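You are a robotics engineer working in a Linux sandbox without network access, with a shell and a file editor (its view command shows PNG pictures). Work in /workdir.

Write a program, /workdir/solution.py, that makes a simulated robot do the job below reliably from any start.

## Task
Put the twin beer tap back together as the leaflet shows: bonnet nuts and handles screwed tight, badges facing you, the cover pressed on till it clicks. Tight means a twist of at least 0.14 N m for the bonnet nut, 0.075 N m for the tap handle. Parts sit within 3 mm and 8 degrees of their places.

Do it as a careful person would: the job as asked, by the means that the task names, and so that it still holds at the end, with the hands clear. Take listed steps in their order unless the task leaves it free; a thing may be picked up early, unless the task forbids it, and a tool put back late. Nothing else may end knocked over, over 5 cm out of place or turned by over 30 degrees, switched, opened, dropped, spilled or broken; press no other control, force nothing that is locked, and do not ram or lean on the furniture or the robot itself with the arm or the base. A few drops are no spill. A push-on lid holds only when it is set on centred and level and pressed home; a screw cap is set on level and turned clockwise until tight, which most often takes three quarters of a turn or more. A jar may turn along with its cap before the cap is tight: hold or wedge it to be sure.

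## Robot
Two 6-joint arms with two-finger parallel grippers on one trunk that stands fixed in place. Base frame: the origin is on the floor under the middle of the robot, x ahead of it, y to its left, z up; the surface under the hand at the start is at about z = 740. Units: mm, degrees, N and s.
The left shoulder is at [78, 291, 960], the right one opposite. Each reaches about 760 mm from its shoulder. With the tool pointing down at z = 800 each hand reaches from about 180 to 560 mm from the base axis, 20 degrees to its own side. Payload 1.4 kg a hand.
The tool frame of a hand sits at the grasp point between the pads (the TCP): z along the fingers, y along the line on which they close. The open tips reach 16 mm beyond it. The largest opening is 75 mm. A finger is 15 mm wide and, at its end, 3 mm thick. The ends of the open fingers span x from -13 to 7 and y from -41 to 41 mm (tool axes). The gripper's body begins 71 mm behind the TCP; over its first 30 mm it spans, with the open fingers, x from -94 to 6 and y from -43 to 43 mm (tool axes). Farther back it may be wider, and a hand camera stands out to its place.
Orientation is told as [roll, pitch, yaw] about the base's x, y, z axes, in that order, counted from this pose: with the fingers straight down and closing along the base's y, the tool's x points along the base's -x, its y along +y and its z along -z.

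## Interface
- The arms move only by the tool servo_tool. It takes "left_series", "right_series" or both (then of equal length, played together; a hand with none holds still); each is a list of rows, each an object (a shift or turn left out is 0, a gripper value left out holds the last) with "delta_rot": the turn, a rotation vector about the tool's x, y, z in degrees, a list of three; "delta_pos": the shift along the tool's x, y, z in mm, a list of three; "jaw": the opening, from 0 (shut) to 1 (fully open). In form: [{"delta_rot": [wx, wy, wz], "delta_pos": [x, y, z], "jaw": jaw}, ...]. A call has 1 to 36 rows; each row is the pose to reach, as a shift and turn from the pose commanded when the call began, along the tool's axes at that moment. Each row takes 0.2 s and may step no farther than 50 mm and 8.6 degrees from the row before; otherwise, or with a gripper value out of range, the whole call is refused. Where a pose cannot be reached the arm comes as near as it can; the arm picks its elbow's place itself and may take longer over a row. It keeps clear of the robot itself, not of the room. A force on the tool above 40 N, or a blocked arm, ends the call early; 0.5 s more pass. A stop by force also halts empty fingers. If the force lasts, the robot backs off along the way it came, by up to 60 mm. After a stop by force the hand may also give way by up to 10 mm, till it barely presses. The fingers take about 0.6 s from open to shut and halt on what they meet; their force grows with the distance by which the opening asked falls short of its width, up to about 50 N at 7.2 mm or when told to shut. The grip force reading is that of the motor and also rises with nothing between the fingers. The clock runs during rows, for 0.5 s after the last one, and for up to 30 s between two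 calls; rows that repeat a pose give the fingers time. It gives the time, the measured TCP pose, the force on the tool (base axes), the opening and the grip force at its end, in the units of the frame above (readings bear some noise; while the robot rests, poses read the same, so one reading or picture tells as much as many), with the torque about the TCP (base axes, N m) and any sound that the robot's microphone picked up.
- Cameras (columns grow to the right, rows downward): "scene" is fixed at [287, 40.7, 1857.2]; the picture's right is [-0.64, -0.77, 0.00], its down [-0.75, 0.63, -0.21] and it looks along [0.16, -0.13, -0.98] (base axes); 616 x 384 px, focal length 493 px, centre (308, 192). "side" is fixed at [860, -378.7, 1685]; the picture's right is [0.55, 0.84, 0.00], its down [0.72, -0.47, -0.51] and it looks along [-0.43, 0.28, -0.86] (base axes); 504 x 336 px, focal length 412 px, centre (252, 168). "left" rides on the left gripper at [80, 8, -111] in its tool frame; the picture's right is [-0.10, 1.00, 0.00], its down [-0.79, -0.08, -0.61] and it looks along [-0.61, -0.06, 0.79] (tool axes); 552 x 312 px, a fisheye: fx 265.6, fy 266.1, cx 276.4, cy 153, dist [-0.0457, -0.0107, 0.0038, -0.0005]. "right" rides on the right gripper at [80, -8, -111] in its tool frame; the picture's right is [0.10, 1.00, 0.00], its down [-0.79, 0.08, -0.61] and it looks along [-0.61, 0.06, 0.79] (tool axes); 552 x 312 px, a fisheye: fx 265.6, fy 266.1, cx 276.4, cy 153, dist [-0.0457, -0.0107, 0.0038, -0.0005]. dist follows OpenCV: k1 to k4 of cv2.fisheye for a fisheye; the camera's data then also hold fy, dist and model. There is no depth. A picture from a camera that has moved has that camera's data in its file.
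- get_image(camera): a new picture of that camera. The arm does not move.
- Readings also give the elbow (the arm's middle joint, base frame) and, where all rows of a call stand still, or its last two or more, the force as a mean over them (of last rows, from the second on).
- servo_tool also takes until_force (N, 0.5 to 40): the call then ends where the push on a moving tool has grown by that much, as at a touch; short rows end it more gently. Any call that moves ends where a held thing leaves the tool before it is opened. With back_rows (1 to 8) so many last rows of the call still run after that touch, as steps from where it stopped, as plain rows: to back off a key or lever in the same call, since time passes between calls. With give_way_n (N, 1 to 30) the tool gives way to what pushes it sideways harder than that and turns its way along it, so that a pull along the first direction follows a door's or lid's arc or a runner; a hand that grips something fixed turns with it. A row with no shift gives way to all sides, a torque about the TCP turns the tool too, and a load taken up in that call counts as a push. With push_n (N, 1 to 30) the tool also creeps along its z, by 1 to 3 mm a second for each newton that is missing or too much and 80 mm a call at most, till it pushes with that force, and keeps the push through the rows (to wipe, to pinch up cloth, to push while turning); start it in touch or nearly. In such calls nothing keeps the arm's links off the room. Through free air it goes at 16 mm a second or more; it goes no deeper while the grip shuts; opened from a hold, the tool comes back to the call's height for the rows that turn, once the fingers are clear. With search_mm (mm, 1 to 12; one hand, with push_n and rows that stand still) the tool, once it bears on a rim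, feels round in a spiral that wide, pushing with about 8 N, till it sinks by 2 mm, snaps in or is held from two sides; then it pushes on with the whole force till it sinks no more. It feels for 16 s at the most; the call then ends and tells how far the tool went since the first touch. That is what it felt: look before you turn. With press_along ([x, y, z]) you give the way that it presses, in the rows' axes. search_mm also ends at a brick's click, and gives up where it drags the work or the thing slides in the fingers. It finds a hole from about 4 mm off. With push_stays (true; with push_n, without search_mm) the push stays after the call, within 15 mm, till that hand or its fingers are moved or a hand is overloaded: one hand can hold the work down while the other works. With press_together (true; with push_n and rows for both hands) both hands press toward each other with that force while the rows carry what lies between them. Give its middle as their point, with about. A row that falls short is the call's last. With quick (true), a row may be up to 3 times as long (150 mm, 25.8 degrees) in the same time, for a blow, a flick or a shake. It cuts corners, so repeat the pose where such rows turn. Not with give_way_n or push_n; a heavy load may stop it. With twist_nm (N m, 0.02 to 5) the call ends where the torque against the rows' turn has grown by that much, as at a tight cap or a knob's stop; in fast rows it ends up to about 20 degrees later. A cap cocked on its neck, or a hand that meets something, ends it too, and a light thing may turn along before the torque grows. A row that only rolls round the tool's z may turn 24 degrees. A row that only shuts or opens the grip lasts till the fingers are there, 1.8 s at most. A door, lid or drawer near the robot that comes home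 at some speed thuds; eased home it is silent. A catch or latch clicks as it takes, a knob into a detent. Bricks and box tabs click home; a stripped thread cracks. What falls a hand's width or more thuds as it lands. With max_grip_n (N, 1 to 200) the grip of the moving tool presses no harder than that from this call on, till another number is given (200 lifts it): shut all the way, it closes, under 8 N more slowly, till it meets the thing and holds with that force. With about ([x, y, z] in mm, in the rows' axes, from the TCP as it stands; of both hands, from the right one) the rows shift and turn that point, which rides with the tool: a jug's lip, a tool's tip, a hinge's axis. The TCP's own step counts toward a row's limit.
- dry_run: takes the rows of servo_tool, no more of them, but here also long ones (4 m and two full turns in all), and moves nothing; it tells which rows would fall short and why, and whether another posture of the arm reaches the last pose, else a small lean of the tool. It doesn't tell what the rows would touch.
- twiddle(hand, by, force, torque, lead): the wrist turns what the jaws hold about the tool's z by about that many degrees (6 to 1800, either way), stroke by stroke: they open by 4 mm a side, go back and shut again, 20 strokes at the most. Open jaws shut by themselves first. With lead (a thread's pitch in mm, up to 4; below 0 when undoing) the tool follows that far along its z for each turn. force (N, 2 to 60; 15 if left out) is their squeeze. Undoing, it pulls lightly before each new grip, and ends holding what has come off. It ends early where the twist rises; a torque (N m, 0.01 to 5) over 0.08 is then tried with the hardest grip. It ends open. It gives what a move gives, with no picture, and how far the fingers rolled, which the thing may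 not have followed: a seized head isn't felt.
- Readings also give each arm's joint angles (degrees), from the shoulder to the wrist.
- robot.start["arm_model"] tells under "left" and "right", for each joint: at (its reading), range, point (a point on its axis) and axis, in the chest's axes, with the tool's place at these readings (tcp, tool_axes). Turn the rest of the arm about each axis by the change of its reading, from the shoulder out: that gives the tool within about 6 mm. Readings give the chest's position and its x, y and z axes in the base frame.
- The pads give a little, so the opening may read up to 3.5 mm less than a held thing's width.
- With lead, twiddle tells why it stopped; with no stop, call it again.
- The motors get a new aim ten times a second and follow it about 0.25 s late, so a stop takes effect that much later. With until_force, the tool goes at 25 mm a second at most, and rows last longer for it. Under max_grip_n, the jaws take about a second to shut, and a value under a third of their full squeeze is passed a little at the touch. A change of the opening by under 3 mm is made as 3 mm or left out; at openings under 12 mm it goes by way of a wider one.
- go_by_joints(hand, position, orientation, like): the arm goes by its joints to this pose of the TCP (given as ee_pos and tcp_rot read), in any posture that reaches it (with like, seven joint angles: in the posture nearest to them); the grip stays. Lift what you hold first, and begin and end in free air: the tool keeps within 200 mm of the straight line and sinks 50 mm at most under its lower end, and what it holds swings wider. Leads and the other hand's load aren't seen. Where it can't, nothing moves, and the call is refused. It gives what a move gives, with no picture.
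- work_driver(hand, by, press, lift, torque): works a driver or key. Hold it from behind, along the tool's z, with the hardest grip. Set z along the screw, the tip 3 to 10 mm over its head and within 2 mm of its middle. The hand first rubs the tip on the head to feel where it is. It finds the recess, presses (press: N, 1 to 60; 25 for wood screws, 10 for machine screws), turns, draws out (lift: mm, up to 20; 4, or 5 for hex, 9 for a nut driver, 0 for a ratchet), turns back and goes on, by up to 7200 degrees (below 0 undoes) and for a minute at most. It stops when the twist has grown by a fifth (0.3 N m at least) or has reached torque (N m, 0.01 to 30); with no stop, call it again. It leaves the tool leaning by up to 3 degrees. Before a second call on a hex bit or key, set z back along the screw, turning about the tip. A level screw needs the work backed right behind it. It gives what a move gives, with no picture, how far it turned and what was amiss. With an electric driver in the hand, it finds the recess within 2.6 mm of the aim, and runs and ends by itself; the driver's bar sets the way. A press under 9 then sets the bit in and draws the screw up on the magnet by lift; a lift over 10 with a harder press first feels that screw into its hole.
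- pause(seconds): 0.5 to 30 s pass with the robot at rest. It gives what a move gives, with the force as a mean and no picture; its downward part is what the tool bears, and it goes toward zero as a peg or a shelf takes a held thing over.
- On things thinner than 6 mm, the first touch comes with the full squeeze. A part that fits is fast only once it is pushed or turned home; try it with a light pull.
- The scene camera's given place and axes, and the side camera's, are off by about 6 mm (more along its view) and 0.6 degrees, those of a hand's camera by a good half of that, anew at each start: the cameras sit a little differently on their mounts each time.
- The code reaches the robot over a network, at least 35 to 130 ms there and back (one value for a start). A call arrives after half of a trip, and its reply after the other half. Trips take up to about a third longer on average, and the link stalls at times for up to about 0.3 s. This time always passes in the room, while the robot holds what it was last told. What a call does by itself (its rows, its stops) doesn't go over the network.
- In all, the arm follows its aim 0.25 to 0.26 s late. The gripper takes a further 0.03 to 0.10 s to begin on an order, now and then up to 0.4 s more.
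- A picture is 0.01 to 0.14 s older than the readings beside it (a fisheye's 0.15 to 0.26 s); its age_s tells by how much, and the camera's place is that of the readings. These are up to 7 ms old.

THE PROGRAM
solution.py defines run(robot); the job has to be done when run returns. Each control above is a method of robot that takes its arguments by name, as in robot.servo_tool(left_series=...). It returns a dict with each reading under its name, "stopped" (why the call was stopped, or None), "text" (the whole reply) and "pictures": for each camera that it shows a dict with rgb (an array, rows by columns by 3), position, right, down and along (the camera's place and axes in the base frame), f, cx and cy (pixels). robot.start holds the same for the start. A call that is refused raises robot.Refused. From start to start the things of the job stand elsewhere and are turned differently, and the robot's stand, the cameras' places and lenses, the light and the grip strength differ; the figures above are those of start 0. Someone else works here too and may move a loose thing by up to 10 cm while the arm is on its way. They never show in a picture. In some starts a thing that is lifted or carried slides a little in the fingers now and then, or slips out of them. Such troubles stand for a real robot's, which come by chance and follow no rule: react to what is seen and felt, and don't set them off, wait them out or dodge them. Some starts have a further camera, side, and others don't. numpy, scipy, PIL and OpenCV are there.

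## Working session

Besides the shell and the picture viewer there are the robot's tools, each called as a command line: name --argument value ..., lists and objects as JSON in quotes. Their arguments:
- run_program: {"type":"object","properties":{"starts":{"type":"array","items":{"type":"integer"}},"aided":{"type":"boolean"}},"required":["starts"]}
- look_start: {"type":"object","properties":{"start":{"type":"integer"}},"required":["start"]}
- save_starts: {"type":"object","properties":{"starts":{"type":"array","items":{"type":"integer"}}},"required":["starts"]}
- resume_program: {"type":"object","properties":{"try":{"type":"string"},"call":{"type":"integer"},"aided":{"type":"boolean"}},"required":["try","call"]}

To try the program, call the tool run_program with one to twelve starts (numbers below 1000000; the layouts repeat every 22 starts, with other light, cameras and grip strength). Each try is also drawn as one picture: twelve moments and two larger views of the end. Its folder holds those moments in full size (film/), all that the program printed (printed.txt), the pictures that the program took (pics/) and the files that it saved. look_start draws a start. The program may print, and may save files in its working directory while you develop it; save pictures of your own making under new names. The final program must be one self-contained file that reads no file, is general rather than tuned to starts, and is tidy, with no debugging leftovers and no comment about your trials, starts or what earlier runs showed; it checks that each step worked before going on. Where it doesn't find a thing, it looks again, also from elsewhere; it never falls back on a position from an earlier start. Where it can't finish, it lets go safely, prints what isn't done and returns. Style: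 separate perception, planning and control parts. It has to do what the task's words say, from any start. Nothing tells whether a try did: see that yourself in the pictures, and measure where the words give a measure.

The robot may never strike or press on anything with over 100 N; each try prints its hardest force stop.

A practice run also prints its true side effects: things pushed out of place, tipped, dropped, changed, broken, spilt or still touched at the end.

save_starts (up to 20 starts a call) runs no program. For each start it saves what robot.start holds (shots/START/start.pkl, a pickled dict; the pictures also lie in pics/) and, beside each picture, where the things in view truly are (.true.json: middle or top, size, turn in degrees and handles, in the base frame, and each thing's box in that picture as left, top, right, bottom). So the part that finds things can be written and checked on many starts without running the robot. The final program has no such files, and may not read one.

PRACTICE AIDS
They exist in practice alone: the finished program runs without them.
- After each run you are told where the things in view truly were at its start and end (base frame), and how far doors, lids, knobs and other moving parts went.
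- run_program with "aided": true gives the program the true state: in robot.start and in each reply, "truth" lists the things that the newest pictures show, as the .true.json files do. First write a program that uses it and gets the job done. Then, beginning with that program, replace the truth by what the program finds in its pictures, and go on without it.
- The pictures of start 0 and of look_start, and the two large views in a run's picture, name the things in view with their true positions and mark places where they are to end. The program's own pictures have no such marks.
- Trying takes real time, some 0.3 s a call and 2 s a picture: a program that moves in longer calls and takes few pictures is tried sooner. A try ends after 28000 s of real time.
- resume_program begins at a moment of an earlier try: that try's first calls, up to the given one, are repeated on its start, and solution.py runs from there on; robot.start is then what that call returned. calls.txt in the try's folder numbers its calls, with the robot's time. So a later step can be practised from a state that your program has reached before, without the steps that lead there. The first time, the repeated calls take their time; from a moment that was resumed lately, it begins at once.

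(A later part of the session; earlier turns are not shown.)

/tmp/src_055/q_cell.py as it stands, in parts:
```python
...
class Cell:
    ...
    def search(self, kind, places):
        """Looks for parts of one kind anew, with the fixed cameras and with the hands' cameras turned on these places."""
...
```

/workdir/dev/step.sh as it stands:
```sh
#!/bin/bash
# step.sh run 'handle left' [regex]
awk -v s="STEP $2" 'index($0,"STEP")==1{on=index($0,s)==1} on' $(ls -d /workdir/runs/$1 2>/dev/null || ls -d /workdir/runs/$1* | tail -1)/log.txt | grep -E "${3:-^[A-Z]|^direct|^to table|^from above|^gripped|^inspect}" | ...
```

```bash
cd /workdir && dev/step.sh 066_start27 'ball lever right' '^(TRY|T |TROUBLE|Route|refind|inspect|SLID|gripped|RED)' 200 | cut -c1-130; cat dev/show.py
```

```text
Route ball fit 0.7 ('right',10,10) [-129.0,-276.0,48.0] 0
T 50 - fit 0.52 off [-51.9,-204.3,-67.3] tilt 1 F [5,-1,-1] true -67.2 t0 e-t [-9,3,0]
T 51 - fit 0.52 off [-51.9,-204.0,-67.3] tilt 1 F [-1,1,2] true -67.2 t0 e-t [-8,3,0]
gripped 6.5 8
T 52 H fit 0.56 off [-54.2,-204.5,-24.4] tilt 0 F [1,0,-3] true -24.2 t0 e-t [-10,2,0]
T 53 H fit 0.49 off [1.0,-0.5,41.8] tilt 0 F [-6,-2,-2] true 41.8 t1 e-t [-11,2,0]
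TRY edge ball lever 0 0
SLID
T 54 H fit 0.48 off [-22.6,3.0,8.7] tilt 16 F [0,0,-2] true 28.8 t8 e-t [-20,4,-23]
SLID
T 55 H fit 0.62 off [24.9,-3.1,55.2] tilt 32 F [4,2,0] true 53.8 t32 e-t [0,1,-4]
T 56 H fit 0.58 off [2.5,0.7,32.0] tilt 9 F [-5,-1,-1] true 38.8 t8 e-t [-2,1,-8]
T 57 H fit 0.51 off [-2.4,-1.9,19.7] tilt 1 F [-6,-2,-2] true 29.8 t1 e-t [-3,2,-10]
TRY lower ball lever 0.0 1 [0.0,0.0,0.0]
T 58 H fit 0.48 off [-0.7,-0.5,15.5] tilt 1 F [-2,-1,25] true 24.8 t1 e-t [-3,2,-9]
TRY lower ball lever 0.0 4 [0.0,0.0,0.0]
T 59 H fit 0.47 off [0.7,0.1,15.4] tilt 1 F [-4,-1,28] true 24.8 t1 e-t [-3,2,-9]
TRY lower ball lever 0.0 7 [0.0,0.0,0.0]
T 60 H fit 0.45 off [11.4,-0.3,8.9] tilt 3 F [-4,-2,28] true 23.8 t8 e-t [-1,1,-16]
TRY edge ball lever 0 0
SLID
T 61 H fit 0.57 off [-7.5,-0.1,33.9] tilt 1 F [6,2,1] true 42.8 t3 e-t [-1,2,-10]
T 62 H fit 0.56 off [-1.0,0.0,30.0] tilt 7 F [4,0,2] true 37.8 t5 e-t [0,2,-8]
T 63 H fit 0.57 off [0.5,0.1,30.4] tilt 8 F [4,0,0] true 37.8 t6 e-t [0,2,-9]
T 64 H fit 0.53 off [-1.9,0.4,20.8] tilt 0 F [-4,-2,-1] true 29.8 t2 e-t [-1,1,-10]
TRY lower ball lever 0.0 1 [0.0,0.0,0.0]
T 65 H fit 0.51 off [4.0,-1.6,15.7] tilt 2 F [-4,-1,25] true 24.8 t1 e-t [-1,1,-10]
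TRY lower ball lever 0.0 4 [3.19,-1.26,0.0]
T 66 H fit 0.52 off [5.9,-0.9,15.7] tilt 3 F [-6,-2,28] true 24.8 t1 e-t [-1,1,-9]
TRY lower ball lever 0.0 7 [6.0,-1.97,0.0]
T 67 H fit 0.55 off [9.5,-0.3,15.7] tilt 4 F [-8,-3,36] true 24.8 t1 e-t [0,2,-9]
TRY edge ball lever -1.2 0
T 68 H fit 0.57 off [0.2,-1.2,30.0] tilt 8 F [5,2,1] true 37.8 t4 e-t [0,2,-9]
T 69 H fit 0.56 off [-2.1,0.3,21.5] tilt 1 F [-4,0,-1] true 30.8 t4 e-t [-1,2,-10]
TRY lower ball lever 0.0 1 [0.0,0.0,0.0]
T 70 H fit 0.55 off [1.8,-1.3,8.7] tilt 1 F [-1,-1,16] true 17.8 t3 e-t [-1,2,-10]
TRY lower ball lever 0.0 4 [1.44,-0.99,0.0]
T 71 H fit 0.53 off [3.3,-0.3,8.7] tilt 2 F [-6,-1,22] true 17.8 t3 e-t [-1,2,-10]
TRY lower ball lever 0.0 7 [4.1,-1.24,0.0]
T 72 H fit 0.54 off [4.0,-0.1,8.8] tilt 3 F [-6,-2,25] true 17.8 t2 e-t [-1,2,-10]
TRY lower ball lever 0.0 7 [6.0,-1.32,0.0]
T 73 H fit 0.53 off [4.3,0.5,8.8] tilt 3 F [-5,-2,26] true 17.8 t2 e-t [0,2,-10]
TRY edge ball lever 1.2 0
T 74 H fit 0.56 off [2.5,-1.2,30.2] tilt 8 F [4,1,0] true 37.8 t4 e-t [0,2,-9]
T 75 H fit 0.57 off [-2.1,0.3,21.1] tilt 1 F [-4,-1,-1] true 30.8 t4 e-t [-1,2,-11]
TRY lower ball lever 0.0 1 [0.0,0.0,0.0]
T 76 H fit 0.54 off [1.8,-1.2,8.6] tilt 1 F [0,0,16] true 17.8 t4 e-t [-1,2,-10]
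TRY lower ball lever 0.0 4 [1.45,-0.96,0.0]
T 77 H fit 0.51 off [3.4,-0.3,8.7] tilt 2 F [-6,-2,23] true 17.8 t3 e-t [-1,2,-10]
TRY lower ball lever 0.0 7 [4.16,-1.17,0.0]
T 78 H fit 0.53 off [4.0,-0.2,8.9] tilt 2 F [-7,-2,25] true 17.8 t2 e-t [-1,2,-10]
TRY lower ball lever 0.0 7 [6.0,-1.28,0.0]
T 79 H fit 0.54 off [4.3,0.4,8.9] tilt 3 F [-6,-1,25] true 17.8 t2 e-t [0,2,-10]
TRY edge ball lever 0 1
T 80 H fit 0.55 off [0.9,0.3,30.2] tilt 8 F [5,1,0] true 37.8 t3 e-t [0,1,-9]
T 81 H fit 0.58 off [-1.8,-0.2,21.7] tilt 1 F [-5,0,-2] true 30.8 t4 e-t [-1,2,-10]
TRY lower ball lever 0.0 1 [0.0,0.0,0.0]
T 82 H fit 0.53 off [2.5,-1.0,8.6] tilt 1 F [-4,-2,15] true 17.8 t3 e-t [-1,2,-10]
TRY lower ball lever 0.0 4 [2.03,-0.79,0.0]
T 83 H fit 0.54 off [3.8,-0.8,8.8] tilt 2 F [-5,-2,22] true 17.8 t3 e-t [0,1,-10]
TRY lower ball lever 0.0 7 [5.12,-1.41,0.0]
T 84 H fit 0.54 off [4.3,-0.2,9.0] tilt 3 F [-6,-2,24] true 17.8 t2 e-t [-1,2,-10]
TRY lower ball lever 0.0 7 [6.0,-1.53,0.0]
T 85 H fit 0.51 off [4.6,0.1,9.0] tilt 3 F [-6,-2,26] true 17.8 t2 e-t [0,1,-10]
TRY edge ball lever 0 -1
T 86 H fit 0.56 off [1.7,-1.2,30.2] tilt 8 F [4,0,0] true 37.8 t3 e-t [0,1,-9]
T 87 H fit 0.59 off [-2.3,-0.5,20.2] tilt 1 F [-7,-2,-1] true 30.8 t5 e-t [-1,2,-12]
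TRY lower ball lever 0.0 1 [0.0,0.0,0.0]
T 88 H fit 0.54 off [2.0,-1.8,8.7] tilt 1 F [0,-1,16] true 17.8 t4 e-t [-1,1,-10]
TRY lower ball lever 0.0 4 [1.65,-1.42,0.0]
T 89 H fit 0.51 off [3.8,-0.4,8.8] tilt 2 F [-6,-2,22] true 17.8 t3 e-t [0,2,-10]
TRY lower ball lever 0.0 7 [4.7,-1.75,0.0]
T 90 H fit 0.52 off [4.6,0.0,8.8] tilt 3 F [-6,-2,26] true 17.8 t2 e-t [0,2,-10]
TRY lower ball lever 0.0 7 [6.0,-1.69,0.0]
T 91 H fit 0.53 off [4.7,0.4,8.9] tilt 3 F [-7,-2,28] true 17.8 t2 e-t [0,1,-10]
TRY edge ball lever -2.4 0
T 92 H fit 0.56 off [-0.3,-0.0,30.1] tilt 8 F [4,2,0] true 37.8 t3 e-t [1,2,-9]
T 93 H fit 0.55 off [-2.3,0.6,21.0] tilt 0 F [-5,-1,-1] true 29.8 t5 e-t [0,2,-10]
TRY lower ball lever 0.0 1 [0.0,0.0,0.0]
T 94 H fit 0.50 off [1.9,-0.5,8.7] tilt 1 F [-5,-2,16] true 17.8 t4 e-t [-1,1,-10]
TRY lower ball lever 0.0 4 [1.53,-0.37,0.0]
T 95 H fit 0.50 off [3.8,-0.3,8.8] tilt 2 F [-3,0,23] true 17.8 t3 e-t [0,2,-10]
TRY lower ball lever 0.0 7 [4.56,-0.58,0.0]
T 96 H fit 0.47 off [4.7,0.3,8.8] tilt 3 F [-6,-2,25] true 17.8 t2 e-t [0,1,-10]
TRY lower ball lever 0.0 7 [6.0,-0.3,0.0]
T 97 H fit 0.48 off [5.0,0.6,8.9] tilt 3 F [-4,-2,26] true 17.8 t2 e-t [0,1,-10]
TRY edge ball lever 2.4 0
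T 98 H fit 0.56 off [3.8,-1.1,29.5] tilt 8 F [3,2,1] true 37.8 t3 e-t [0,2,-9]
T 99 H fit 0.57 off [-1.8,-0.6,21.2] tilt 1 F [-5,-1,-1] true 30.8 t5 e-t [-1,2,-11]
TRY lower ball lever 0.0 1 [0.0,0.0,0.0]
T 100 H fit 0.51 off [1.9,-1.1,8.7] tilt 1 F [-3,-1,14] true 17.8 t4 e-t [-1,2,-10]
TRY lower ball lever 0.0 4 [1.53,-0.9,0.0]
T 101 H fit 0.50 off [3.9,1.1,8.7] tilt 2 F [-5,-2,21] true 17.8 t3 e-t [0,2,-10]
TRY lower ball lever 0.0 7 [4.68,0.0,0.0]
T 102 H fit 0.50 off [5.4,1.2,9.0] tilt 3 F [-5,-1,25] true 17.8 t2 e-t [0,2,-10]
TRY lower ball lever 0.0 7 [6.0,0.99,0.0]
T 103 H fit 0.49 off [6.3,1.8,8.8] tilt 3 F [-6,-2,25] true 17.8 t3 e-t [0,2,-10]
TRY edge ball lever -1.2 -1
T 104 H fit 0.55 off [0.0,-1.4,29.6] tilt 8 F [4,0,0] true 37.8 t3 e-t [0,1,-9]
T 105 H fit 0.57 off [-2.5,-0.1,20.7] tilt 1 F [-4,-1,-1] true 29.8 t5 e-t [0,2,-10]
TRY lower ball lever 0.0 1 [0.0,0.0,0.0]
T 106 H fit 0.56 off [2.6,-0.9,8.7] tilt 1 F [-5,-2,13] true 17.8 t4 e-t [0,2,-10]
TRY lower ball lever 0.0 4 [2.05,-0.73,0.0]
T 107 H fit 0.50 off [4.2,1.1,8.6] tilt 2 F [-6,-1,22] true 17.8 t4 e-t [-1,2,-10]
TRY lower ball lever 0.0 7 [5.39,0.2,0.0]
T 108 H fit 0.50 off [5.6,1.2,8.9] tilt 3 F [-5,-1,24] true 17.8 t3 e-t [0,2,-10]
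TRY lower ball lever 0.0 7 [6.0,1.21,0.0]
T 109 H fit 0.51 off [6.0,1.5,8.9] tilt 3 F [-6,-2,24] true 17.8 t3 e-t [0,2,-10]
TRY edge ball lever 1.2 1
T 110 H fit 0.55 off [2.4,0.1,29.2] tilt 8 F [4,1,0] true 36.8 t2 e-t [1,2,-9]
T 111 H fit 0.56 off [-2.3,-0.1,21.2] tilt 0 F [-5,0,-1] true 30.8 t5 e-t [0,2,-11]
TRY lower ball lever 0.0 1 [0.0,0.0,0.0]
T 112 H fit 0.55 off [3.4,-2.3,8.6] tilt 1 F [-4,-3,11] true 17.8 t4 e-t [0,2,-10]
TRY lower ball lever 0.0 4 [2.72,-1.82,0.0]
T 113 H fit 0.54 off [3.8,1.6,8.7] tilt 2 F [-6,-2,19] true 17.8 t4 e-t [0,2,-10]
TRY lower ball lever 0.0 7 [5.76,-0.56,0.0]
T 114 H fit 0.53 off [4.7,1.5,8.7] tilt 3 F [-4,-2,25] true 17.8 t3 e-t [0,1,-10]
TRY lower ball lever 0.0 7 [6.0,0.71,0.0]
T 115 H fit 0.50 off [5.7,1.9,8.8] tilt 3 F [-5,-2,24] true 17.8 t3 e-t [0,1,-10]
TRY edge ball lever -1.2 1
T 116 H fit 0.55 off [-0.3,0.2,30.8] tilt 8 F [4,2,0] true 38.8 t2 e-t [0,1,-8]
T 117 H fit 0.56 off [-1.1,-0.2,22.0] tilt 1 F [-4,-2,-2] true 30.8 t5 e-t [0,2,-10]
TRY lower ball lever 0.0 1 [0.0,0.0,0.0]
T 118 H fit 0.53 off [2.2,-0.9,8.6] tilt 1 F [-1,0,16] true 17.8 t4 e-t [-1,2,-10]
TRY lower ball lever 0.0 4 [1.73,-0.74,0.0]
T 119 H fit 0.52 off [4.0,-0.5,8.7] tilt 2 F [-3,-1,23] true 17.8 t4 e-t [0,2,-10]
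TRY lower ball lever 0.0 7 [4.97,-1.14,0.0]
T 120 H fit 0.50 off [5.1,0.2,8.9] tilt 3 F [-6,-2,25] true 17.8 t3 e-t [-1,1,-10]
TRY lower ball lever 0.0 7 [6.0,-0.99,0.0]
T 121 H fit 0.52 off [6.2,0.7,9.0] tilt 3 F [-5,0,25] true 17.8 t3 e-t [0,2,-10]
TRY edge ball lever 1.2 -1
T 122 H fit 0.56 off [2.7,-2.3,30.0] tilt 8 F [5,2,1] true 37.8 t2 e-t [1,2,-8]
T 123 H fit 0.55 off [-1.6,0.1,20.7] tilt 1 F [-4,-2,-2] true 29.8 t5 e-t [-1,1,-10]
TRY lower ball lever 0.0 1 [0.0,0.0,0.0]
T 124 H fit 0.51 off [3.2,-2.2,8.6] tilt 1 F [-5,-3,13] true 17.8 t4 e-t [-1,2,-10]
TRY lower ball lever 0.0 4 [2.59,-1.76,0.0]
T 125 H fit 0.53 off [4.6,0.5,8.7] tilt 2 F [-5,-2,20] true 17.8 t4 e-t [-1,1,-10]
TRY lower ball lever 0.0 7 [6.0,-1.32,0.0]
T 126 H fit 0.51 off [5.4,1.5,8.9] tilt 3 F [-6,-1,24] true 17.8 t3 e-t [0,1,-10]
TRY lower ball lever 0.0 7 [6.0,-0.1,0.0]
T 127 H fit 0.56 off [6.7,2.0,8.9] tilt 3 F [-7,-1,24] true 17.8 t3 e-t [0,2,-10]
TRY edge ball lever -3.6 0
T 128 H fit 0.53 off [-1.2,-0.3,30.2] tilt 8 F [4,2,1] true 37.8 t2 e-t [1,1,-9]
T 129 H fit 0.56 off [-2.2,-0.1,20.3] tilt 0 F [-5,-1,-2] true 29.8 t6 e-t [0,2,-11]
TRY lower ball lever 0.0 1 [0.0,0.0,0.0]
T 130 H fit 0.51 off [2.2,-0.4,8.7] tilt 1 F [-5,-2,14] true 17.8 t5 e-t [0,1,-10]
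TRY lower ball lever 0.0 4 [1.79,-0.27,0.0]
T 131 H fit 0.53 off [5.0,0.3,8.5] tilt 2 F [-6,-2,20] true 17.8 t4 e-t [0,2,-10]
TRY lower ball lever 0.0 7 [5.76,-0.02,0.0]
T 132 H fit 0.52 off [5.8,0.7,8.9] tilt 3 F [-5,-2,26] true 17.8 t3 e-t [0,1,-10]
TRY lower ball lever 0.0 7 [6.0,0.58,0.0]
T 133 H fit 0.53 off [6.2,1.6,8.9] tilt 3 F [-5,-1,24] true 17.8 t3 e-t [0,1,-10]
TRY edge ball lever 3.6 0
T 134 H fit 0.55 off [5.1,-2.4,29.5] tilt 8 F [5,2,0] true 37.8 t2 e-t [0,1,-10]
T 135 H fit 0.55 off [-2.4,0.5,21.7] tilt 1 F [-5,-1,0] true 30.8 t6 e-t [0,2,-10]
TRY lower ball lever 0.0 1 [0.0,0.0,0.0]
T 136 H fit 0.51 off [2.2,-0.4,8.7] tilt 1 F [-6,-2,12] true 17.8 t5 e-t [0,1,-10]
TRY lower ball lever 0.0 4 [1.73,-0.29,0.0]
T 137 H fit 0.55 off [4.7,1.4,8.7] tilt 2 F [-5,-2,20] true 17.8 t4 e-t [-1,2,-10]
TRY lower ball lever 0.0 7 [5.46,0.87,0.0]
T 138 H fit 0.53 off [6.1,1.6,8.8] tilt 3 F [-5,-2,24] true 17.8 t4 e-t [0,2,-10]
TRY lower ball lever 0.0 7 [6.0,2.18,0.0]
T 139 H fit 0.54 off [6.8,1.7,8.9] tilt 3 F [-3,-1,26] true 17.8 t4 e-t [0,2,-10]
TROUBLE ball lever right the ball lever does not go into its place
T 140 H fit 0.53 off [-2.8,0.4,44.0] tilt 1 F [1,0,-1] true 53.0 t7 e-t [0,6,-10]
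TRY edge ball lever 0 0
T 141 H fit 0.56 off [1.6,0.9,31.4] tilt 8 F [2,0,-1] true 39.0 t2 e-t [1,7,-8]
T 142 H fit 0.44 off [-2.2,-0.2,21.3] tilt 0 F [-4,0,0] true 30.0 t6 e-t [0,7,-10]
TRY lower ball lever 0.0 1 [0.0,0.0,0.0]
T 143 H fit 0.45 off [4.0,0.9,15.5] tilt 1 F [-7,1,32] true 25.0 t5 e-t [1,6,-11]
TRY lower ball lever 0.0 4 [3.21,0.71,0.0]
T 144 H fit 0.52 off [7.6,1.0,16.0] tilt 2 F [-5,1,20] true 25.0 t4 e-t [1,6,-10]
TRY lower ball lever 0.0 7 [6.0,1.53,0.0]
T 145 H fit 0.52 off [9.6,1.3,16.2] tilt 3 F [-2,0,20] true 25.0 t3 e-t [0,6,-10]
Route ball fit 0.76 ('right',10,10) [-129.0,-276.0,48.0] 0
T 146 - fit 0.21 off [-53.7,-205.5,-67.2] tilt 0 F [-4,1,0] true -84.2 t99 e-t [-66,-37,39]
TROUBLE ball lever right the ball lever is no longer where it was
from lib import *
# show.py [run prefix|-] [first] [last] [cols]
a=sys.argv[1:]+['-','1','999','4'][len(sys.argv)-1:]
f=(glob.glob('/workdir/runs/'+a[0]) or sorted(glob.glob('/workdir/runs/'+('' if a[0]=='-' else a[0])+'*')))[-1]
ims=[np.array(Image.open(n)) for n in sorted(glob.glob(f+'/s_*.png')) if (int(n[-7:-4]) in map(int,a[1].split(',')) if ',' in a[1] else int(a[1])<=int(n[-7:-4])<=int(a[2]))][-12:]
sheet(ims,min(int(a[3]),len(ims)),'/workdir/v/a.png')
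```

```bash
cd /workdir && rm -f v/a.png; dev/py show.py 066_start27 52,53,54,55,56,57,60,61 0 4; sed -n '/^class Survey/,$p' src/d_survey.py | sed -n '1,290p'
```

```text
class Survey:
    """One estimate, improved by every picture, of where things are and how the arms' readings err.

    An arm's errors are six lasting joint offsets, six that fade as the joint moves, a shift of the fingers,
    a shift and tilt of its base, and the sag of its wrist.
    One part at a time is followed, lying or in a hand.
    """

    ARM = [1.2, 1.2, 1.2, 1.8, 1.8, 2.5, 0.2, 0.15, 0.15, 0.25, 0.25, 0.25, 2, 1, 2, 8, 5, 3, 0.5, 0.8, 0.5]
    CAMERA, THING = [6, 6, 9, 0.6, 0.6, 0.6], [25, 25, 4]
    DEVIATIONS = {"left": ARM, "right": ARM, "scene": CAMERA, "side": CAMERA,
                  "tap": THING, "left board": THING, "right board": THING, "part": [5] * 6, "part size": [0.015]}
    SLOTS = slots({name: len(deviations) for name, deviations in DEVIATIONS.items()})
    FADING, SAG, WRIST_STOP, SLIDE = 12.0, 0.7, 86.5, [3.5, 0.3, 3.5, 1, 8, 1]

    def __init__(self):
        self.covariance = np.diag(np.concatenate(list(self.DEVIATIONS.values())) ** 2)
        self.x = np.zeros(len(self.covariance))
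        self.shapes = {"tap": TAP, "left board": BOARDS["left"], "right board": BOARDS["right"]}
        self.mounts, self.joints, self.known, self.furniture = {}, {}, [], {}
        self.leaflet, self.bare, self.part_pose, self.holder = None, None, Pose(), None

    def state(self, name, x=None):
        return (self.x if x is None else x)[self.SLOTS[name]]

    def pose(self, name, x=None):
        state = self.state(name, x)
        if name == "part":
            return self.frame(self.holder, x) @ nudged_pose(self.part_pose, state)
        return on_table(*state)

    def frame(self, hand, x=None):
        return self.tool(hand, self.joints[hand], x) if hand else Pose()

    @property
    def held(self):
        """The pose of the followed part in the tool that holds it."""
        return nudged_pose(self.part_pose, self.state("part"))

    def _fade(self, side, shares, deviations):
        kept, play = np.ones(len(self.x)), self.SLOTS[side][6:12]
        kept[play] = shares
        self.x *= kept
        self.covariance *= np.outer(kept, kept)
        self.covariance[play, play] += np.square(deviations) * (1 - kept[play] ** 2)

    def moved(self, side, joints):
        """Lets the passing part of the joint offsets fade with the way that each joint has gone."""
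        self._fade(side, np.exp(-np.abs(joints - self.joints.get(side, joints)) / self.FADING), self.ARM[6:12])
        self.joints[side] = joints

    def strained(self, side, scale):
        """Allows for the arm's having bent under a load, or having sprung back if the scale is 1."""
        self._fade(side, 0.0, scale * np.array(self.ARM[6:12]))

    def _offsets(self, joints, error):
        offsets = error[:6] + error[6:12]
        offsets[3] += (self.SAG + error[20]) * math.sin(math.radians(joints[1:4].sum()))
        return offsets

    @staticmethod
    def _base(side, error):
        return Pose(error[15:18]).turned(rx(error[18]) @ ry(error[19]), shoulder(side))

    def tool(self, side, joints, x=None):
        """The true pose of a tool whose joints read like this."""
        error = self.state(side, x)
        return self._base(side, error) @ forward(joints + self._offsets(joints, error), side) @ Pose(error[12:15])

    def joints_for(self, side, pose):
        """What the joints read when the tool truly has this pose."""
        error = self.state(side)
        joints = inverse(self._base(side, error).inv @ pose @ Pose(-error[12:15]), side)
        return joints - self._offsets(joints - self._offsets(joints, error), error)

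    def joint_room(self, side, joints):
        """Degrees left to the nearest limit of the readings, or to the true stop of the wrist's pitch."""
        return min(joint_room(joints), self.WRIST_STOP - abs((joints + self._offsets(joints, self.state(side)))[3]))

    def camera(self, picture, x=None):
        if picture.name in SIDES:
            return self.tool(picture.name, picture.joints, x) @ self.mounts[picture.name]
        return nudged_pose(picture.given, self.state(picture.name, x))

    def place(self, picture):
        picture.camera = self.camera(picture)
        if picture.name in SIDES:
            picture.tool = picture.camera @ self.mounts[picture.name].inv

    def solids(self):
        found = [solid for name in self.known for solid in self.shapes[name].at(self.pose(name))]
        return found + [solid for solids in self.furniture.values() for solid in solids]

    def ground(self, points):
        """The height of the table, a board or the tap's plate under these points."""
        heights = np.full(points.shape[:-1], TABLE)
        for name in self.known:
            corners, local = self.shapes[name].hulls[0], self.pose(name).inv(points)
            over = ((local > corners[0]) & (local < corners[-1]))[..., :2].all(-1)
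            heights[over] = TABLE + corners[-1, 2]
        return heights

    def find_walls(self, pictures):
        """Takes whatever lies beyond the mat's left and right edges for walls."""
        tap, reaches = self.pose("tap"), np.arange(300.0, 1100, 10)
        for s in (1, -1):
            points = tap(np.array(grid(np.arange(-330.0, 200, 25), s * reaches, 0)).reshape(-1, len(reaches), 3))
            seen, green = (votes.sum(0) for votes in self._mat_votes(pictures, points))
            bare = (seen > 4) & (green < 0.3 * seen)
            edges = reaches[:-3][bare[:-3] & bare[1:-2] & bare[3:]]
            dbg("wall", s, edges[:1])  # DBG
            if len(edges):
                wall = Box((-900, s * (edges[0] - 20), 0), (900, s * (edges[0] + 500), 2000), None)
                self.furniture["wall %d" % s] = moved_solids(wall.solids, tap)

    def find_bare_mat(self, pictures):
        """Notes the points near the robot round which the pictures show the mat."""
        xs, ys = np.arange(180.0, 600, 15), np.arange(-600.0, 600, 15)
        points = np.array(grid(xs, ys, TABLE)).reshape(len(xs), len(ys), 3)
        seen, green = self._mat_votes(pictures, points)
        self.bare = points[cv2.blur(np.float32(green > 0.5 * seen), (7, 7)) > 0.75]

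    @staticmethod
    def _mat_votes(pictures, points):
        """In how many pictures each point is in view, and in how many it has the mat's colour."""
        seen = green = 0
        for picture in pictures:
            uv = picture.pixels(points)
            seen, green = seen + look_up(picture.free, uv), green + look_up(picture.free * picture.colour("mat"), uv)
        return seen, green

    def find_tap(self, pictures):
        """Looks for the tap and the leaflet by their colours; tells whether the tap was found."""
        tap, match = place_on_table(pictures, TAP_LOOK, np.arange(-90, 91, 10))
        dbg("tap", tap, match)  # DBG
        if match > 0.4:
            self.reset("tap", tap, [15, 15, 3])
        return match > 0.4

    def find_leaflet(self, pictures):
        """Looks for the leaflet behind the tap; if it does not show, room is left for one."""
        tap, yaw = self.pose("tap"), self.state("tap")[2]
        place, match = place_on_table(pictures, LEAFLET_LOOK, yaw + np.arange(-30, 31, 10),
                                      lambda places: np.abs(tap.inv(places)[:, :2] - [200, 0]).max(1) < 180)
        edges = LEAFLET_FACE.edges(np.array([-500.0, 0, 500]))
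        fitted, _, support = fit_edges(
            lambda x: [picture.camera.inv @ on_table(*x) for picture in pictures],
            lambda _, poses: [Outline(picture, *edges, seen) for picture, seen in zip(pictures, poses)],
            place, information_of([10, 10, 3]), (4, 3, 2, 1.5, 1))
        dbg("leaflet", place, match, fitted, share_of(support))  # DBG
        self.leaflet = (on_table(*fitted) if match > 0.3 else tap @ Pose(120 * EX))(LEAFLET)
        self.furniture["leaflet"] = [hull_planes(self.leaflet)]

    def find_board(self, side, pictures):
        tap, yaw = self.pose("tap"), self.state("tap")[2]
        board, match = place_on_table(pictures, BOARD_LOOK, yaw + np.arange(-50, 51, 10),
                                      lambda places: tap.inv(places)[:, 1] * sign_of(side) > 100)
        dbg(side, "board", board, match)  # DBG
        if match > 0.4:
            self.reset(side + " board", board, [6, 6, 2.5])

    def find_others(self, pictures):
        """Looks for the boards, the leaflet and the walls."""
        self.known = ["tap"]
        for side in SIDES:
            self.find_board(side, pictures)
        self.find_leaflet([picture for picture in pictures if picture.name not in SIDES])
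        self.find_walls(pictures)
        self.find_bare_mat(pictures)

    def reset(self, name, state, deviations):
        slot = self.SLOTS[name]
        self.x[slot], self.covariance[slot], self.covariance[:, slot] = state, 0, 0
        self.loosen(name, deviations)
        if name not in self.known + ["part", "part size"]:
            self.known.append(name)

    def loosen(self, name, deviations):
        """Allows for a thing having moved by about this much."""
        self.covariance[self.SLOTS[name], self.SLOTS[name]] += np.square(deviations)

    def loosen_grip(self, deviations):
        """Allows for the held part having shifted, and turned about the pads, by about this much."""
        change = np.eye(6)
        change[:3, 3:] = np.cross(np.eye(3), np.radians(self.held.p - PADS)).T
        self.covariance[np.ix_(self.SLOTS["part"], self.SLOTS["part"])] += change @ np.diag(np.square(deviations)) @ change.T

    def follow(self, shape, pose, deviations):
        """Begins to follow a part that lies at about this pose."""
        self.shapes["part"], self.part_pose, self.holder = shape, pose, None
        self.reset("part", 0, deviations)
        self.reset("part size", 0, self.DEVIATIONS["part size"])

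    def mount(self, kind, side):
        """Makes a part one with the tap."""
        self.shapes["tap"] = Shape(*self.shapes["tap"].pieces, Fixed(kind.shape, seat_of(kind, side)))

    def _slopes(self, measure):
        base = measure(self.x)
        return base, np.array([measure(self.x + 1e-3 * axis) - base for axis in np.eye(len(self.x))]).T * 1e3

    def hand_over(self, hand):
        """From now on the followed part rides with this hand, or stays where it is if that is None."""
        def relative(x):
            return self.frame(hand, x).inv @ self.pose("part", x)

        pose, change = relative(self.x), np.eye(len(self.x))
        change[self.SLOTS["part"]] = self._slopes(lambda x: twist_between(pose, relative(x)))[1]
        self.covariance = change @ self.covariance @ change.T
        self.part_pose, self.holder, self.x[self.SLOTS["part"]] = pose, hand, 0

    def observe(self, measure, deviations):
        """Takes in that measure(state) is zero, within these deviations."""
        miss, slopes = self._slopes(lambda x: np.atleast_1d(measure(x)))
        spread = slopes @ self.covariance @ slopes.T + np.diag(np.atleast_1d(deviations) ** 2.0)
        gain = np.linalg.solve(spread, slopes @ self.covariance).T
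        self.x, self.covariance = self.x - gain @ miss, self.covariance - gain @ spread @ gain.T

    def _problem(self, pictures, names, others=()):
        """The states that bear on these things in these pictures, and the functions that fit_edges needs."""
        owners = {picture.name for picture in pictures} | set(names) | ({self.holder, "part size"} if "part" in names else set())
        active = np.concatenate([slot for name, slot in self.SLOTS.items() if name in owners])
        fixed = self.solids() + list(others)
        part = self.shapes["part"].at(self.pose("part")) if "part" in names or self.holder else []
        hand = moved_solids(hand_solids(pictures[0].width), self.frame(self.holder)) if self.holder else []
        blockers = {name: Solids(fixed + (hand if name == "part" else part)) for name in names}

        def poses_of(values):
            x = self.x.copy()
            x[active] = values
            things = [self.pose(name, x) for name in names]
            sizes = [1 + self.state("part size", x)[0] * (name == "part") for name in names]
            return [shrunk(self.camera(picture, x).inv @ thing, size, self.shapes[name].middle)
                    for picture in pictures for name, thing, size in zip(names, things, sizes)]

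        def outlines_of(_, poses):
            found = []
            for (picture, name), seen in zip(itertools.product(pictures, names), poses):
                points, tangents = self.shapes[name].edges(seen, np.zeros(3))
                keep = ~blockers[name].hide(self.pose(name)(points), self.pose(name)(seen.inv.p), 1.0)
                found.append(Outline(picture, points[keep], tangents[keep], seen, masked=not (name == "part" and hand)))
            return found

        return active, (poses_of, outlines_of, self.x[active]), self.covariance[np.ix_(active, active)]

    def _update(self, active, values, information):
        before = self.covariance[np.ix_(active, active)]
        gain = np.linalg.solve(before, self.covariance[active]).T
        self.x = self.x + gain @ (values - self.x[active])
        self.covariance = self.covariance - gain @ (before - np.linalg.inv(information)) @ gain.T
        self.covariance = (self.covariance + self.covariance.T) / 2

    def align(self, pictures):
        """Brings the estimate near the truth by matching the tap in several pictures at once; gives the fit."""
        active, problem, covariance = self._problem(pictures, ["tap"])
        prior = np.linalg.inv(covariance)
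        values, information, support = fit_edges(*problem, prior, (3.0, 2.0, 1.5, 1.2), search_edges(*problem, covariance))
        dbg("align", [p.name for p in pictures], np.round(support).tolist(), share_of(support))  # DBG
        if share_of(support) > 0.5:
            self._update(active, values, 0.98 * prior + 0.02 * information)
        return share_of(support)

    def _fit(self, picture, names, others=()):
        """The states that bear on the picture, their best values and information, and each thing's support."""
        active, problem, covariance = self._problem([picture], names, others)
        doubt = edge_doubt(*problem, covariance)
        if doubt is None:
            return None, {}
        start = search_edges(*problem, covariance) if doubt > 3 else None
        values, information, support = fit_edges(*problem, np.linalg.inv(covariance), (3, 2, 1.4, 1, 0.8), start)
        dbg("improve", picture.name, "doubt %.1f" % doubt, list(names), np.round(support).tolist())  # DBG
        return (active, values, information), dict(zip(names, support))

    def improve(self, picture, names=("tap",), others=()):
        """Fits these things to a picture, in which the solids `others` may hide them; gives each one's fit."""
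        if picture.name in SIDES:
            self.moved(picture.name, picture.joints)
        estimate, support = self._fit(picture, names, others)
        fits = {name: found / whole for name, (found, whole) in support.items() if whole > 5}
        good = [name for name in names if fits.get(name, 1) >= 0.4]
        if len(good) < len(names):
            return {**fits, **(self.improve(picture, good, others) if good else {})}
        if estimate:
            self._update(*estimate)
            self.place(picture)
        return fits

    def refind(self, guesses, pictures, others):
        """Follows the part anew from that (pose, deviations) guess which comes to fit the pictures best; gives the fit."""
        before, outcomes = (self.x, self.covariance), []
```

View /workdir/v/a.png

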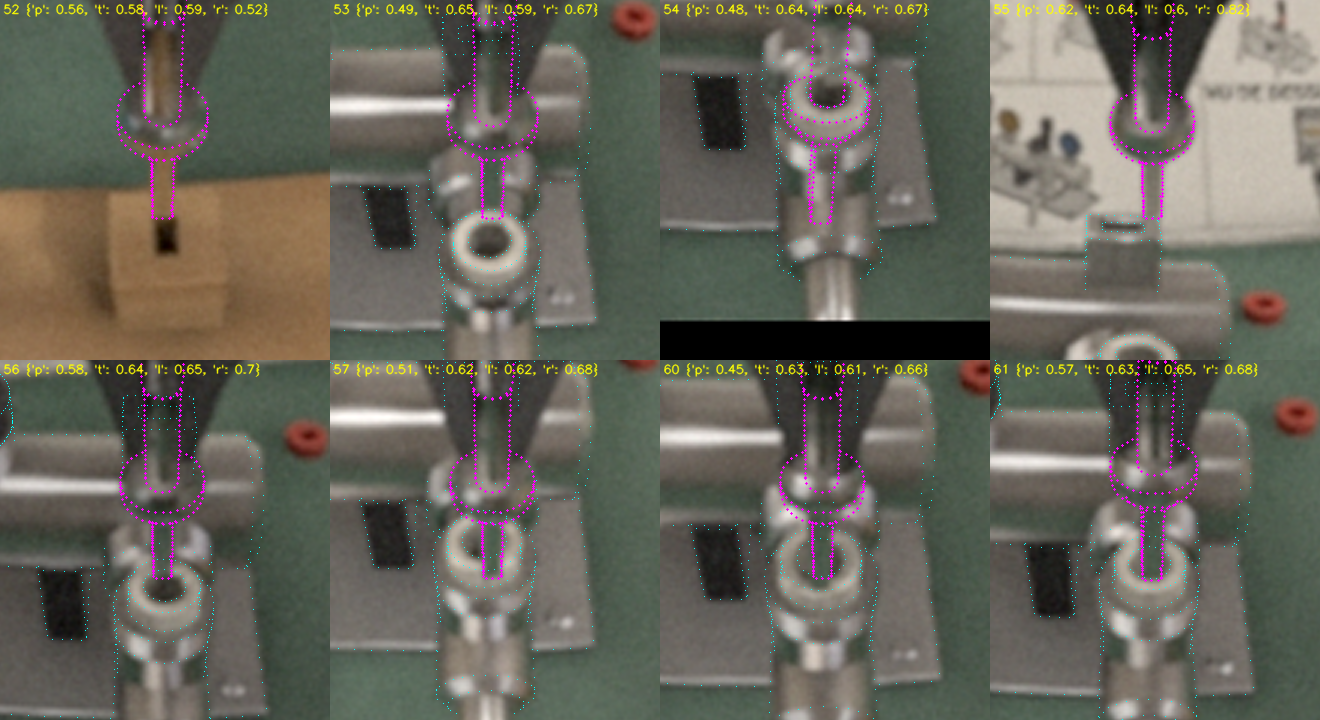

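```bash
cd /workdir && sed -n '/def refind/,$p' src/d_survey.py; sed -n '/^class Outline/,$p' src/c_fit.py
```

```text
    def refind(self, guesses, pictures, others):
        """Follows the part anew from that (pose, deviations) guess which comes to fit the pictures best; gives the fit."""
        before, outcomes = (self.x, self.covariance), []
        for rank, (pose, deviations) in enumerate(guesses):
            self.x, self.covariance = (values.copy() for values in before)
            self.follow(self.shapes["part"], pose, deviations)
            fits = [self.improve(picture, ["part"], others).get("part") for picture in pictures]
            fit = np.mean([fit for fit in fits if fit is not None] or [0.0])
            outcomes.append((fit - 0.03 * rank, self.x, self.covariance, self.part_pose))
        dbg("refind", [round(float(o[0]), 2) for o in outcomes])  # DBG
        fit, self.x, self.covariance, self.part_pose = max(outcomes, key=first)
        return fit

    def check_hold(self, picture, fresh):
        """Fits the held part to a picture, and gives the fit.

        Every picture shows it alike, so one counts only if the grip is fresh or the part has clearly slid.
        """
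        firm, support = self._fit(picture, ["part"])
        found, whole = support.get("part", (0.0, 1.0))
        for scale in (1, 3) if found < 0.45 * whole else (1,):
            kept = self.covariance.copy()
            self.loosen_grip(np.multiply(self.SLIDE, scale))
            loose, support = self._fit(picture, ["part"])
            found_loose, whole_loose = support.get("part", (0.0, 1.0))
            dbg("slide?", scale, found, whole, found_loose, whole_loose, loose and loose[1][-7:-1] - self.state("part"))  # DBG
            if found_loose > 1.1 * found + 3 and found_loose > 0.47 * whole_loose:
                dbg("SLID")  # DBG
                self._update(*loose)
                return found_loose / whole_loose
            self.covariance = kept
        if fresh and found > 0.4 * whole:
            self._update(*firm)
        return found / (whole + 1e-6)
class Outline:
    """Edge points of one thing in one picture, linearised about the thing's pose in the camera's frame."""

    def __init__(self, picture, points, tangents, pose, weight=1.0, masked=True):
        self.picture, self.pose = picture, pose
        seen = pose(points)
        uv = picture.lens(seen)
        keep = look_up(picture.free if masked else picture.inside, uv) > 0.9
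        seen, self.uv = seen[keep], uv[keep]
        slope = np.stack([picture.lens(seen + 0.01 * axis) - self.uv for axis in np.eye(3)], -1) / 0.01
        along = np.einsum("nij,nj->ni", slope, tangents[keep] @ pose.R.T)
        self.normals = unit(along[:, ::-1] * [1, -1])
        self.jacobian = np.concatenate([slope, np.radians(np.cross((seen - pose.p)[:, None], slope))], 2)
        self.weight = np.minimum(np.linalg.norm(along, axis=1) / 1.2, 1.0) * weight

    def profiles(self, reach, step):
        offsets = np.arange(-reach, reach + 1e-6, step)
        uv = self.uv[:, None] + offsets[None, :, None] * self.normals[:, None]
        return offsets, self.picture.edge_strength(uv, self.normals[:, None])

    def edges_near(self, reach):
        """Offsets along the normals, and how likely an edge lies at each (zero except at peaks)."""
        offsets, strength = self.profiles(reach, 0.5)
        before, here, after = strength[:, :-2], strength[:, 1:-1], strength[:, 2:]
        peak = (here > before) & (here >= after)
        fine = 0.25 * (after - before) / np.maximum(2 * here - before - after, 1e-6)
        return offsets[1:-1] + np.where(peak, fine, 0), np.where(peak, here ** 2 / (here ** 2 + 0.04 ** 2), 0)


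def twist_between(a, b):
    spin = b.R @ a.R.T
    return np.r_[b.p - a.p, np.degrees([spin[2, 1] - spin[1, 2], spin[0, 2] - spin[2, 0], spin[1, 0] - spin[0, 1]]) / 2]


def linearised(poses_of, outlines_of, x):
    """The outlines at state x, and how the pixels of each move as x changes."""
    poses = poses_of(x)
    outlines = outlines_of(x, poses)
    nudged = [poses_of(x + 1e-3 * axis) for axis in np.eye(len(x))]
    return outlines, [o.jacobian @ np.array([twist_between(poses[i], n[i]) for n in nudged]).T * 1e3
                      for i, o in enumerate(outlines)]


def edge_doubt(poses_of, outlines_of, mean, covariance):
    """By how many pixels the edges may be off; None if too few are in view."""
    J = np.concatenate(linearised(poses_of, outlines_of, mean)[1]).reshape(-1, len(mean))
    return float(np.sqrt(((J @ covariance) * J).sum(1).mean())) if len(J) > 40 else None


def search_edges(poses_of, outlines_of, mean, covariance, effort=1.0):
    """A state near which model edges lie on picture edges, found by random tries that narrow down."""
    random, root = np.random.default_rng(0), np.linalg.cholesky(covariance)
    x, best = np.array(mean, float), np.zeros((1, len(mean)))
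    for blur, shrink, count in ((3.5, 1.1, 6000), (2.5, 0.4, 3000), (1.8, 0.2, 2000), (1.2, 0.08, 2000)):
        outlines, slopes = linearised(poses_of, outlines_of, x)
        count = round(count * effort)
        tries = best[random.integers(len(best), size=count)] + shrink * random.standard_normal((count, len(x)))
        steps, scores = (mean - x + tries @ root.T).astype(np.float32), -0.004 * (tries ** 2).sum(1)
        thin = slice(None, None, sum(len(o.uv) for o in outlines) // 700 + 1)
        for o, J in zip(outlines, slopes):
            if len(o.uv):
                direction = np.round(np.arctan2(o.normals[thin, 1], o.normals[thin, 0]) * 8 / np.pi).astype(int) % 8
                u, v = (np.clip(steps @ J[thin, k].T.astype(np.float32) + np.float32(o.uv[thin, k] + 0.5), 0,
                                o.picture.free.shape[1 - k] - 1).astype(np.int32) for k in (0, 1))
                scores += o.picture.edge_maps(blur)[direction, v, u] @ o.weight[thin]
        best = tries[np.argsort(-scores)[:8]]
        x = mean + root @ best[0]
    return x


def fit_edges(poses_of, outlines_of, mean, information, spreads, start=None):
    """Finds the state at which model edges lie on picture edges, under a Gaussian prior.

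    poses_of(x) gives each thing's pose in its camera's frame and outlines_of(x, poses) their Outlines.
    The spreads (pixels) narrow from round to round.
    Returns the state, its information matrix and, for each outline, (its weight on edges, its whole weight).
    """
    x = np.array(mean if start is None else start, float)
    posterior, support = information, []
    for spread in spreads:
        outlines, slopes = linearised(poses_of, outlines_of, x)
        J = np.concatenate([np.einsum("ni,nij->nj", o.normals, slope) for o, slope in zip(outlines, slopes)])
        weight = np.concatenate([o.weight for o in outlines])
        if len(J) < 8:
            return x, information, [(0.0, 0.0)] * len(outlines)
        offsets, likely = (np.concatenate(part) for part in zip(*(o.edges_near(2.5 * spread + 1) for o in outlines)))
        step = np.zeros(len(x))
        for _ in range(6):
            share = likely * np.exp(-0.5 * ((offsets - (J @ step)[:, None]) / spread) ** 2)
            total = share.sum(1)
            found = total / (total + 0.15)
            pull = found * weight / spread ** 2 / 3
            posterior = information + J.T @ (J * pull[:, None])
            target = (share * offsets).sum(1) / (total + 1e-9)
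            step = np.linalg.solve(posterior, J.T @ (pull * target) + information @ (mean - x))
        x = x + step
        ends = np.cumsum([len(o.uv) for o in outlines])[:-1]
        support = [(float(a @ b), float(b.sum())) for a, b in zip(np.split(found, ends), np.split(weight, ends))]
    return x, posterior, support


def information_of(*deviations):
    return np.diag(1.0 / np.concatenate([np.atleast_1d(d) for d in deviations]).astype(float) ** 2)


def nudged_pose(pose, x):
    """The pose shifted by x[:3] and turned about its own origin by x[3:6]."""
    return Pose(pose.p + x[:3], rotation(x[3:6]) @ pose.R)
```

```bash
cd /workdir && cat > /tmp/sl.py <<'EOF'
import glob,re
# every SLID with the truth error before/after
for f in sorted(glob.glob('/workdir/runs/06[2-6]_start*/log.txt')):
    L=[l for l in open(f) if l.startswith(('T ','SLID','STEP'))]
    for i,l in enumerate(L):
        if l.startswith('SLID'):
            j=i-1
            while not L[j].startswith('T '): j-=1
            a,b=L[j],L[i+1]
            g=lambda s:(re.search(r'fit (\S+)',s).group(1),re.search(r'tilt (\d+)',s).group(1),(re.search(r' t(\d+) e-t (\[.*?\])',s) or [0,'?','?'])[1],(re.search(r' t(\d+) e-t (\[.*?\])',s) or [0,'?','?'])[2].replace(' ',''))
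            print(f.split('/')[3][:3],f.split('/')[3][9:],b.split()[1],b.split()[2][:4],*g(a),'->',*g(b))
EOF
python /tmp/sl.py
```

```text
063 11 325 fric 0.85 33 32 [-14,-3,1] -> 0.85 34 31 [-14,-4,0]
063 11 380 hand 0.74 86 87 [-12,-3,0] -> 0.73 2 1 [-14,-3,-1]
063 11 393 hand 0.80 87 87 [-13,-4,0] -> 0.72 91 87 [-15,-3,-3]
063 11 429 hand 0.61 11 0 [-21,-4,9] -> 0.72 3 0 [-9,-1,1]
063 11 448 hand 0.61 12 0 [-19,-4,9] -> 0.69 7 0 [-15,-3,2]
063 11 449 hand 0.69 7 0 [-15,-3,2] -> 0.69 11 7 [-11,-2,0]
063 18 7 cove 0.75 5 5 [2,2,-1] -> 0.71 4 4 [3,1,0]
063 4 27 ball 0.54 1 0 [-4,0,0] -> 0.52 15 1 [-1,2,-4]
063 4 28 ball 0.52 15 1 [-1,2,-4] -> 0.53 3 15 [-2,3,-2]
065 22 12 seat 0.83 2 0 [-3,-1,0] -> 0.61 3 0 [-1,-2,-1]
065 22 72 seat 0.60 8 173 [-2,0,0] -> 0.64 10 173 [1,-1,2]
065 22 73 seat 0.64 10 173 [1,-1,2] -> 0.55 13 174 [4,-3,-6]
065 22 74 seat 0.55 13 174 [4,-3,-6] -> 0.78 3 172 [0,0,0]
065 26 107 hand 0.72 2 2 [-3,1,1] -> 0.70 7 0 [3,3,0]
065 30 15 seat 0.69 8 8 [3,0,0] -> 0.79 14 1 [3,-1,-3]
065 30 36 ball 0.61 1 0 [2,1,0] -> 0.68 1 2 [3,2,-4]
065 33 44 ball 0.54 1 0 [-11,-1,0] -> 0.63 11 1 [-18,-2,-1]
065 33 124 hand 0.73 87 87 [-11,-2,0] -> 0.72 90 87 [-11,-1,-3]
065 35 64 bonn 0.51 90 90 [-6,-3,1] -> 0.67 92 90 [-4,-1,3]
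065 35 69 bonn 0.55 0 2 [-7,-2,-1] -> 0.65 1 3 [-1,2,1]
065 35 73 bonn 0.61 0 2 [-1,2,1] -> 0.62 6 5 [0,3,1]
065 35 75 bonn 0.57 2 1 [-2,1,1] -> 0.67 5 4 [0,3,1]
065 35 77 bonn 0.65 3 4 [0,3,1] -> 0.68 5 9 [1,4,-1]
065 35 84 bonn 0.69 0 4 [1,3,-1] -> 0.62 1 8 [-1,1,-2]
065 35 120 hand 0.56 1 1 [-5,0,0] -> 0.68 1 0 [-7,-1,4]
065 35 131 hand 0.63 1 1 [-7,-1,5] -> 0.65 1 1 [-7,-1,5]
065 35 180 hand 0.53 0 1 [-5,1,2] -> 0.63 2 1 [-4,1,3]
065 40 34 ball 0.54 1 3 [0,-2,1] -> 0.55 2 3 [5,-5,-2]
065 43 8 cove 0.67 5 6 [1,-3,0] -> 0.80 4 1 [1,-3,-2]
066 24 43 ball 0.50 0 1 [-7,3,1] -> 0.57 1 0 [-9,2,-1]
066 24 91 bonn 0.52 7 21 [-7,0,-4] -> 0.71 17 17 [-5,-1,-2]
066 24 130 hand 0.60 1 1 [-10,3,4] -> 0.63 1 1 [-9,3,4]
066 24 131 hand 0.63 1 1 [-9,3,4] -> 0.62 0 1 [-9,2,3]
066 24 132 hand 0.62 0 1 [-9,2,3] -> 0.68 1 2 [-9,2,3]
066 24 133 hand 0.68 1 2 [-9,2,3] -> 0.65 6 1 [-9,1,5]
066 24 134 hand 0.65 6 1 [-9,1,5] -> 0.64 8 3 [-9,1,5]
066 25 6 cove 0.66 5 6 [-5,-3,-1] -> 0.74 5 5 [-4,-4,-1]
066 25 7 cove 0.74 5 5 [-4,-4,-1] -> 0.74 7 6 [-4,-4,-2]
066 25 33 ball 0.49 1 1 [-6,-2,1] -> 0.52 5 1 [-2,-4,-3]
066 27 39 seat 0.75 8 10 [-11,2,0] -> 0.79 6 10 [-10,2,-1]
066 27 54 ball 0.49 0 1 [-11,2,0] -> 0.48 16 8 [-20,4,-23]
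066 27 55 ball 0.48 16 8 [-20,4,-23] -> 0.62 32 32 [0,1,-4]
066 27 61 ball 0.45 3 8 [-1,1,-16] -> 0.57 1 3 [-1,2,-10]
066 29 29 ball 0.58 1 2 [0,-3,0] -> 0.64 14 7 [2,-5,0]
066 29 92 bonn 0.65 2 3 [0,-4,0] -> 0.68 7 7 [0,-4,0]
066 29 111 bonn 0.51 2 4 [0,-3,0] -> 0.61 6 6 [1,-2,-1]
066 29 123 hand 0.51 0 1 [-2,-3,0] -> 0.60 2 2 [-1,-3,0]
066 31 47 ball 0.50 0 3 [5,1,-1] -> 0.57 17 2 [3,1,-2]
066 32 30 seat 0.85 90 90 [3,0,0] -> 0.84 91 91 [4,-1,0]
066 32 132 hand 0.68 88 88 [5,-1,0] -> 0.64 4 4 [4,-1,0]
066 34 16 seat 0.74 8 7 [-8,-3,0] -> 0.73 2 0 [-9,-2,7]
066 34 17 seat 0.73 2 0 [-9,-2,7] -> 0.60 4 9 [-9,-3,0]
066 34 32 seat 0.85 89 90 [-9,-3,0] -> 0.85 90 90 [-9,-3,1]
```

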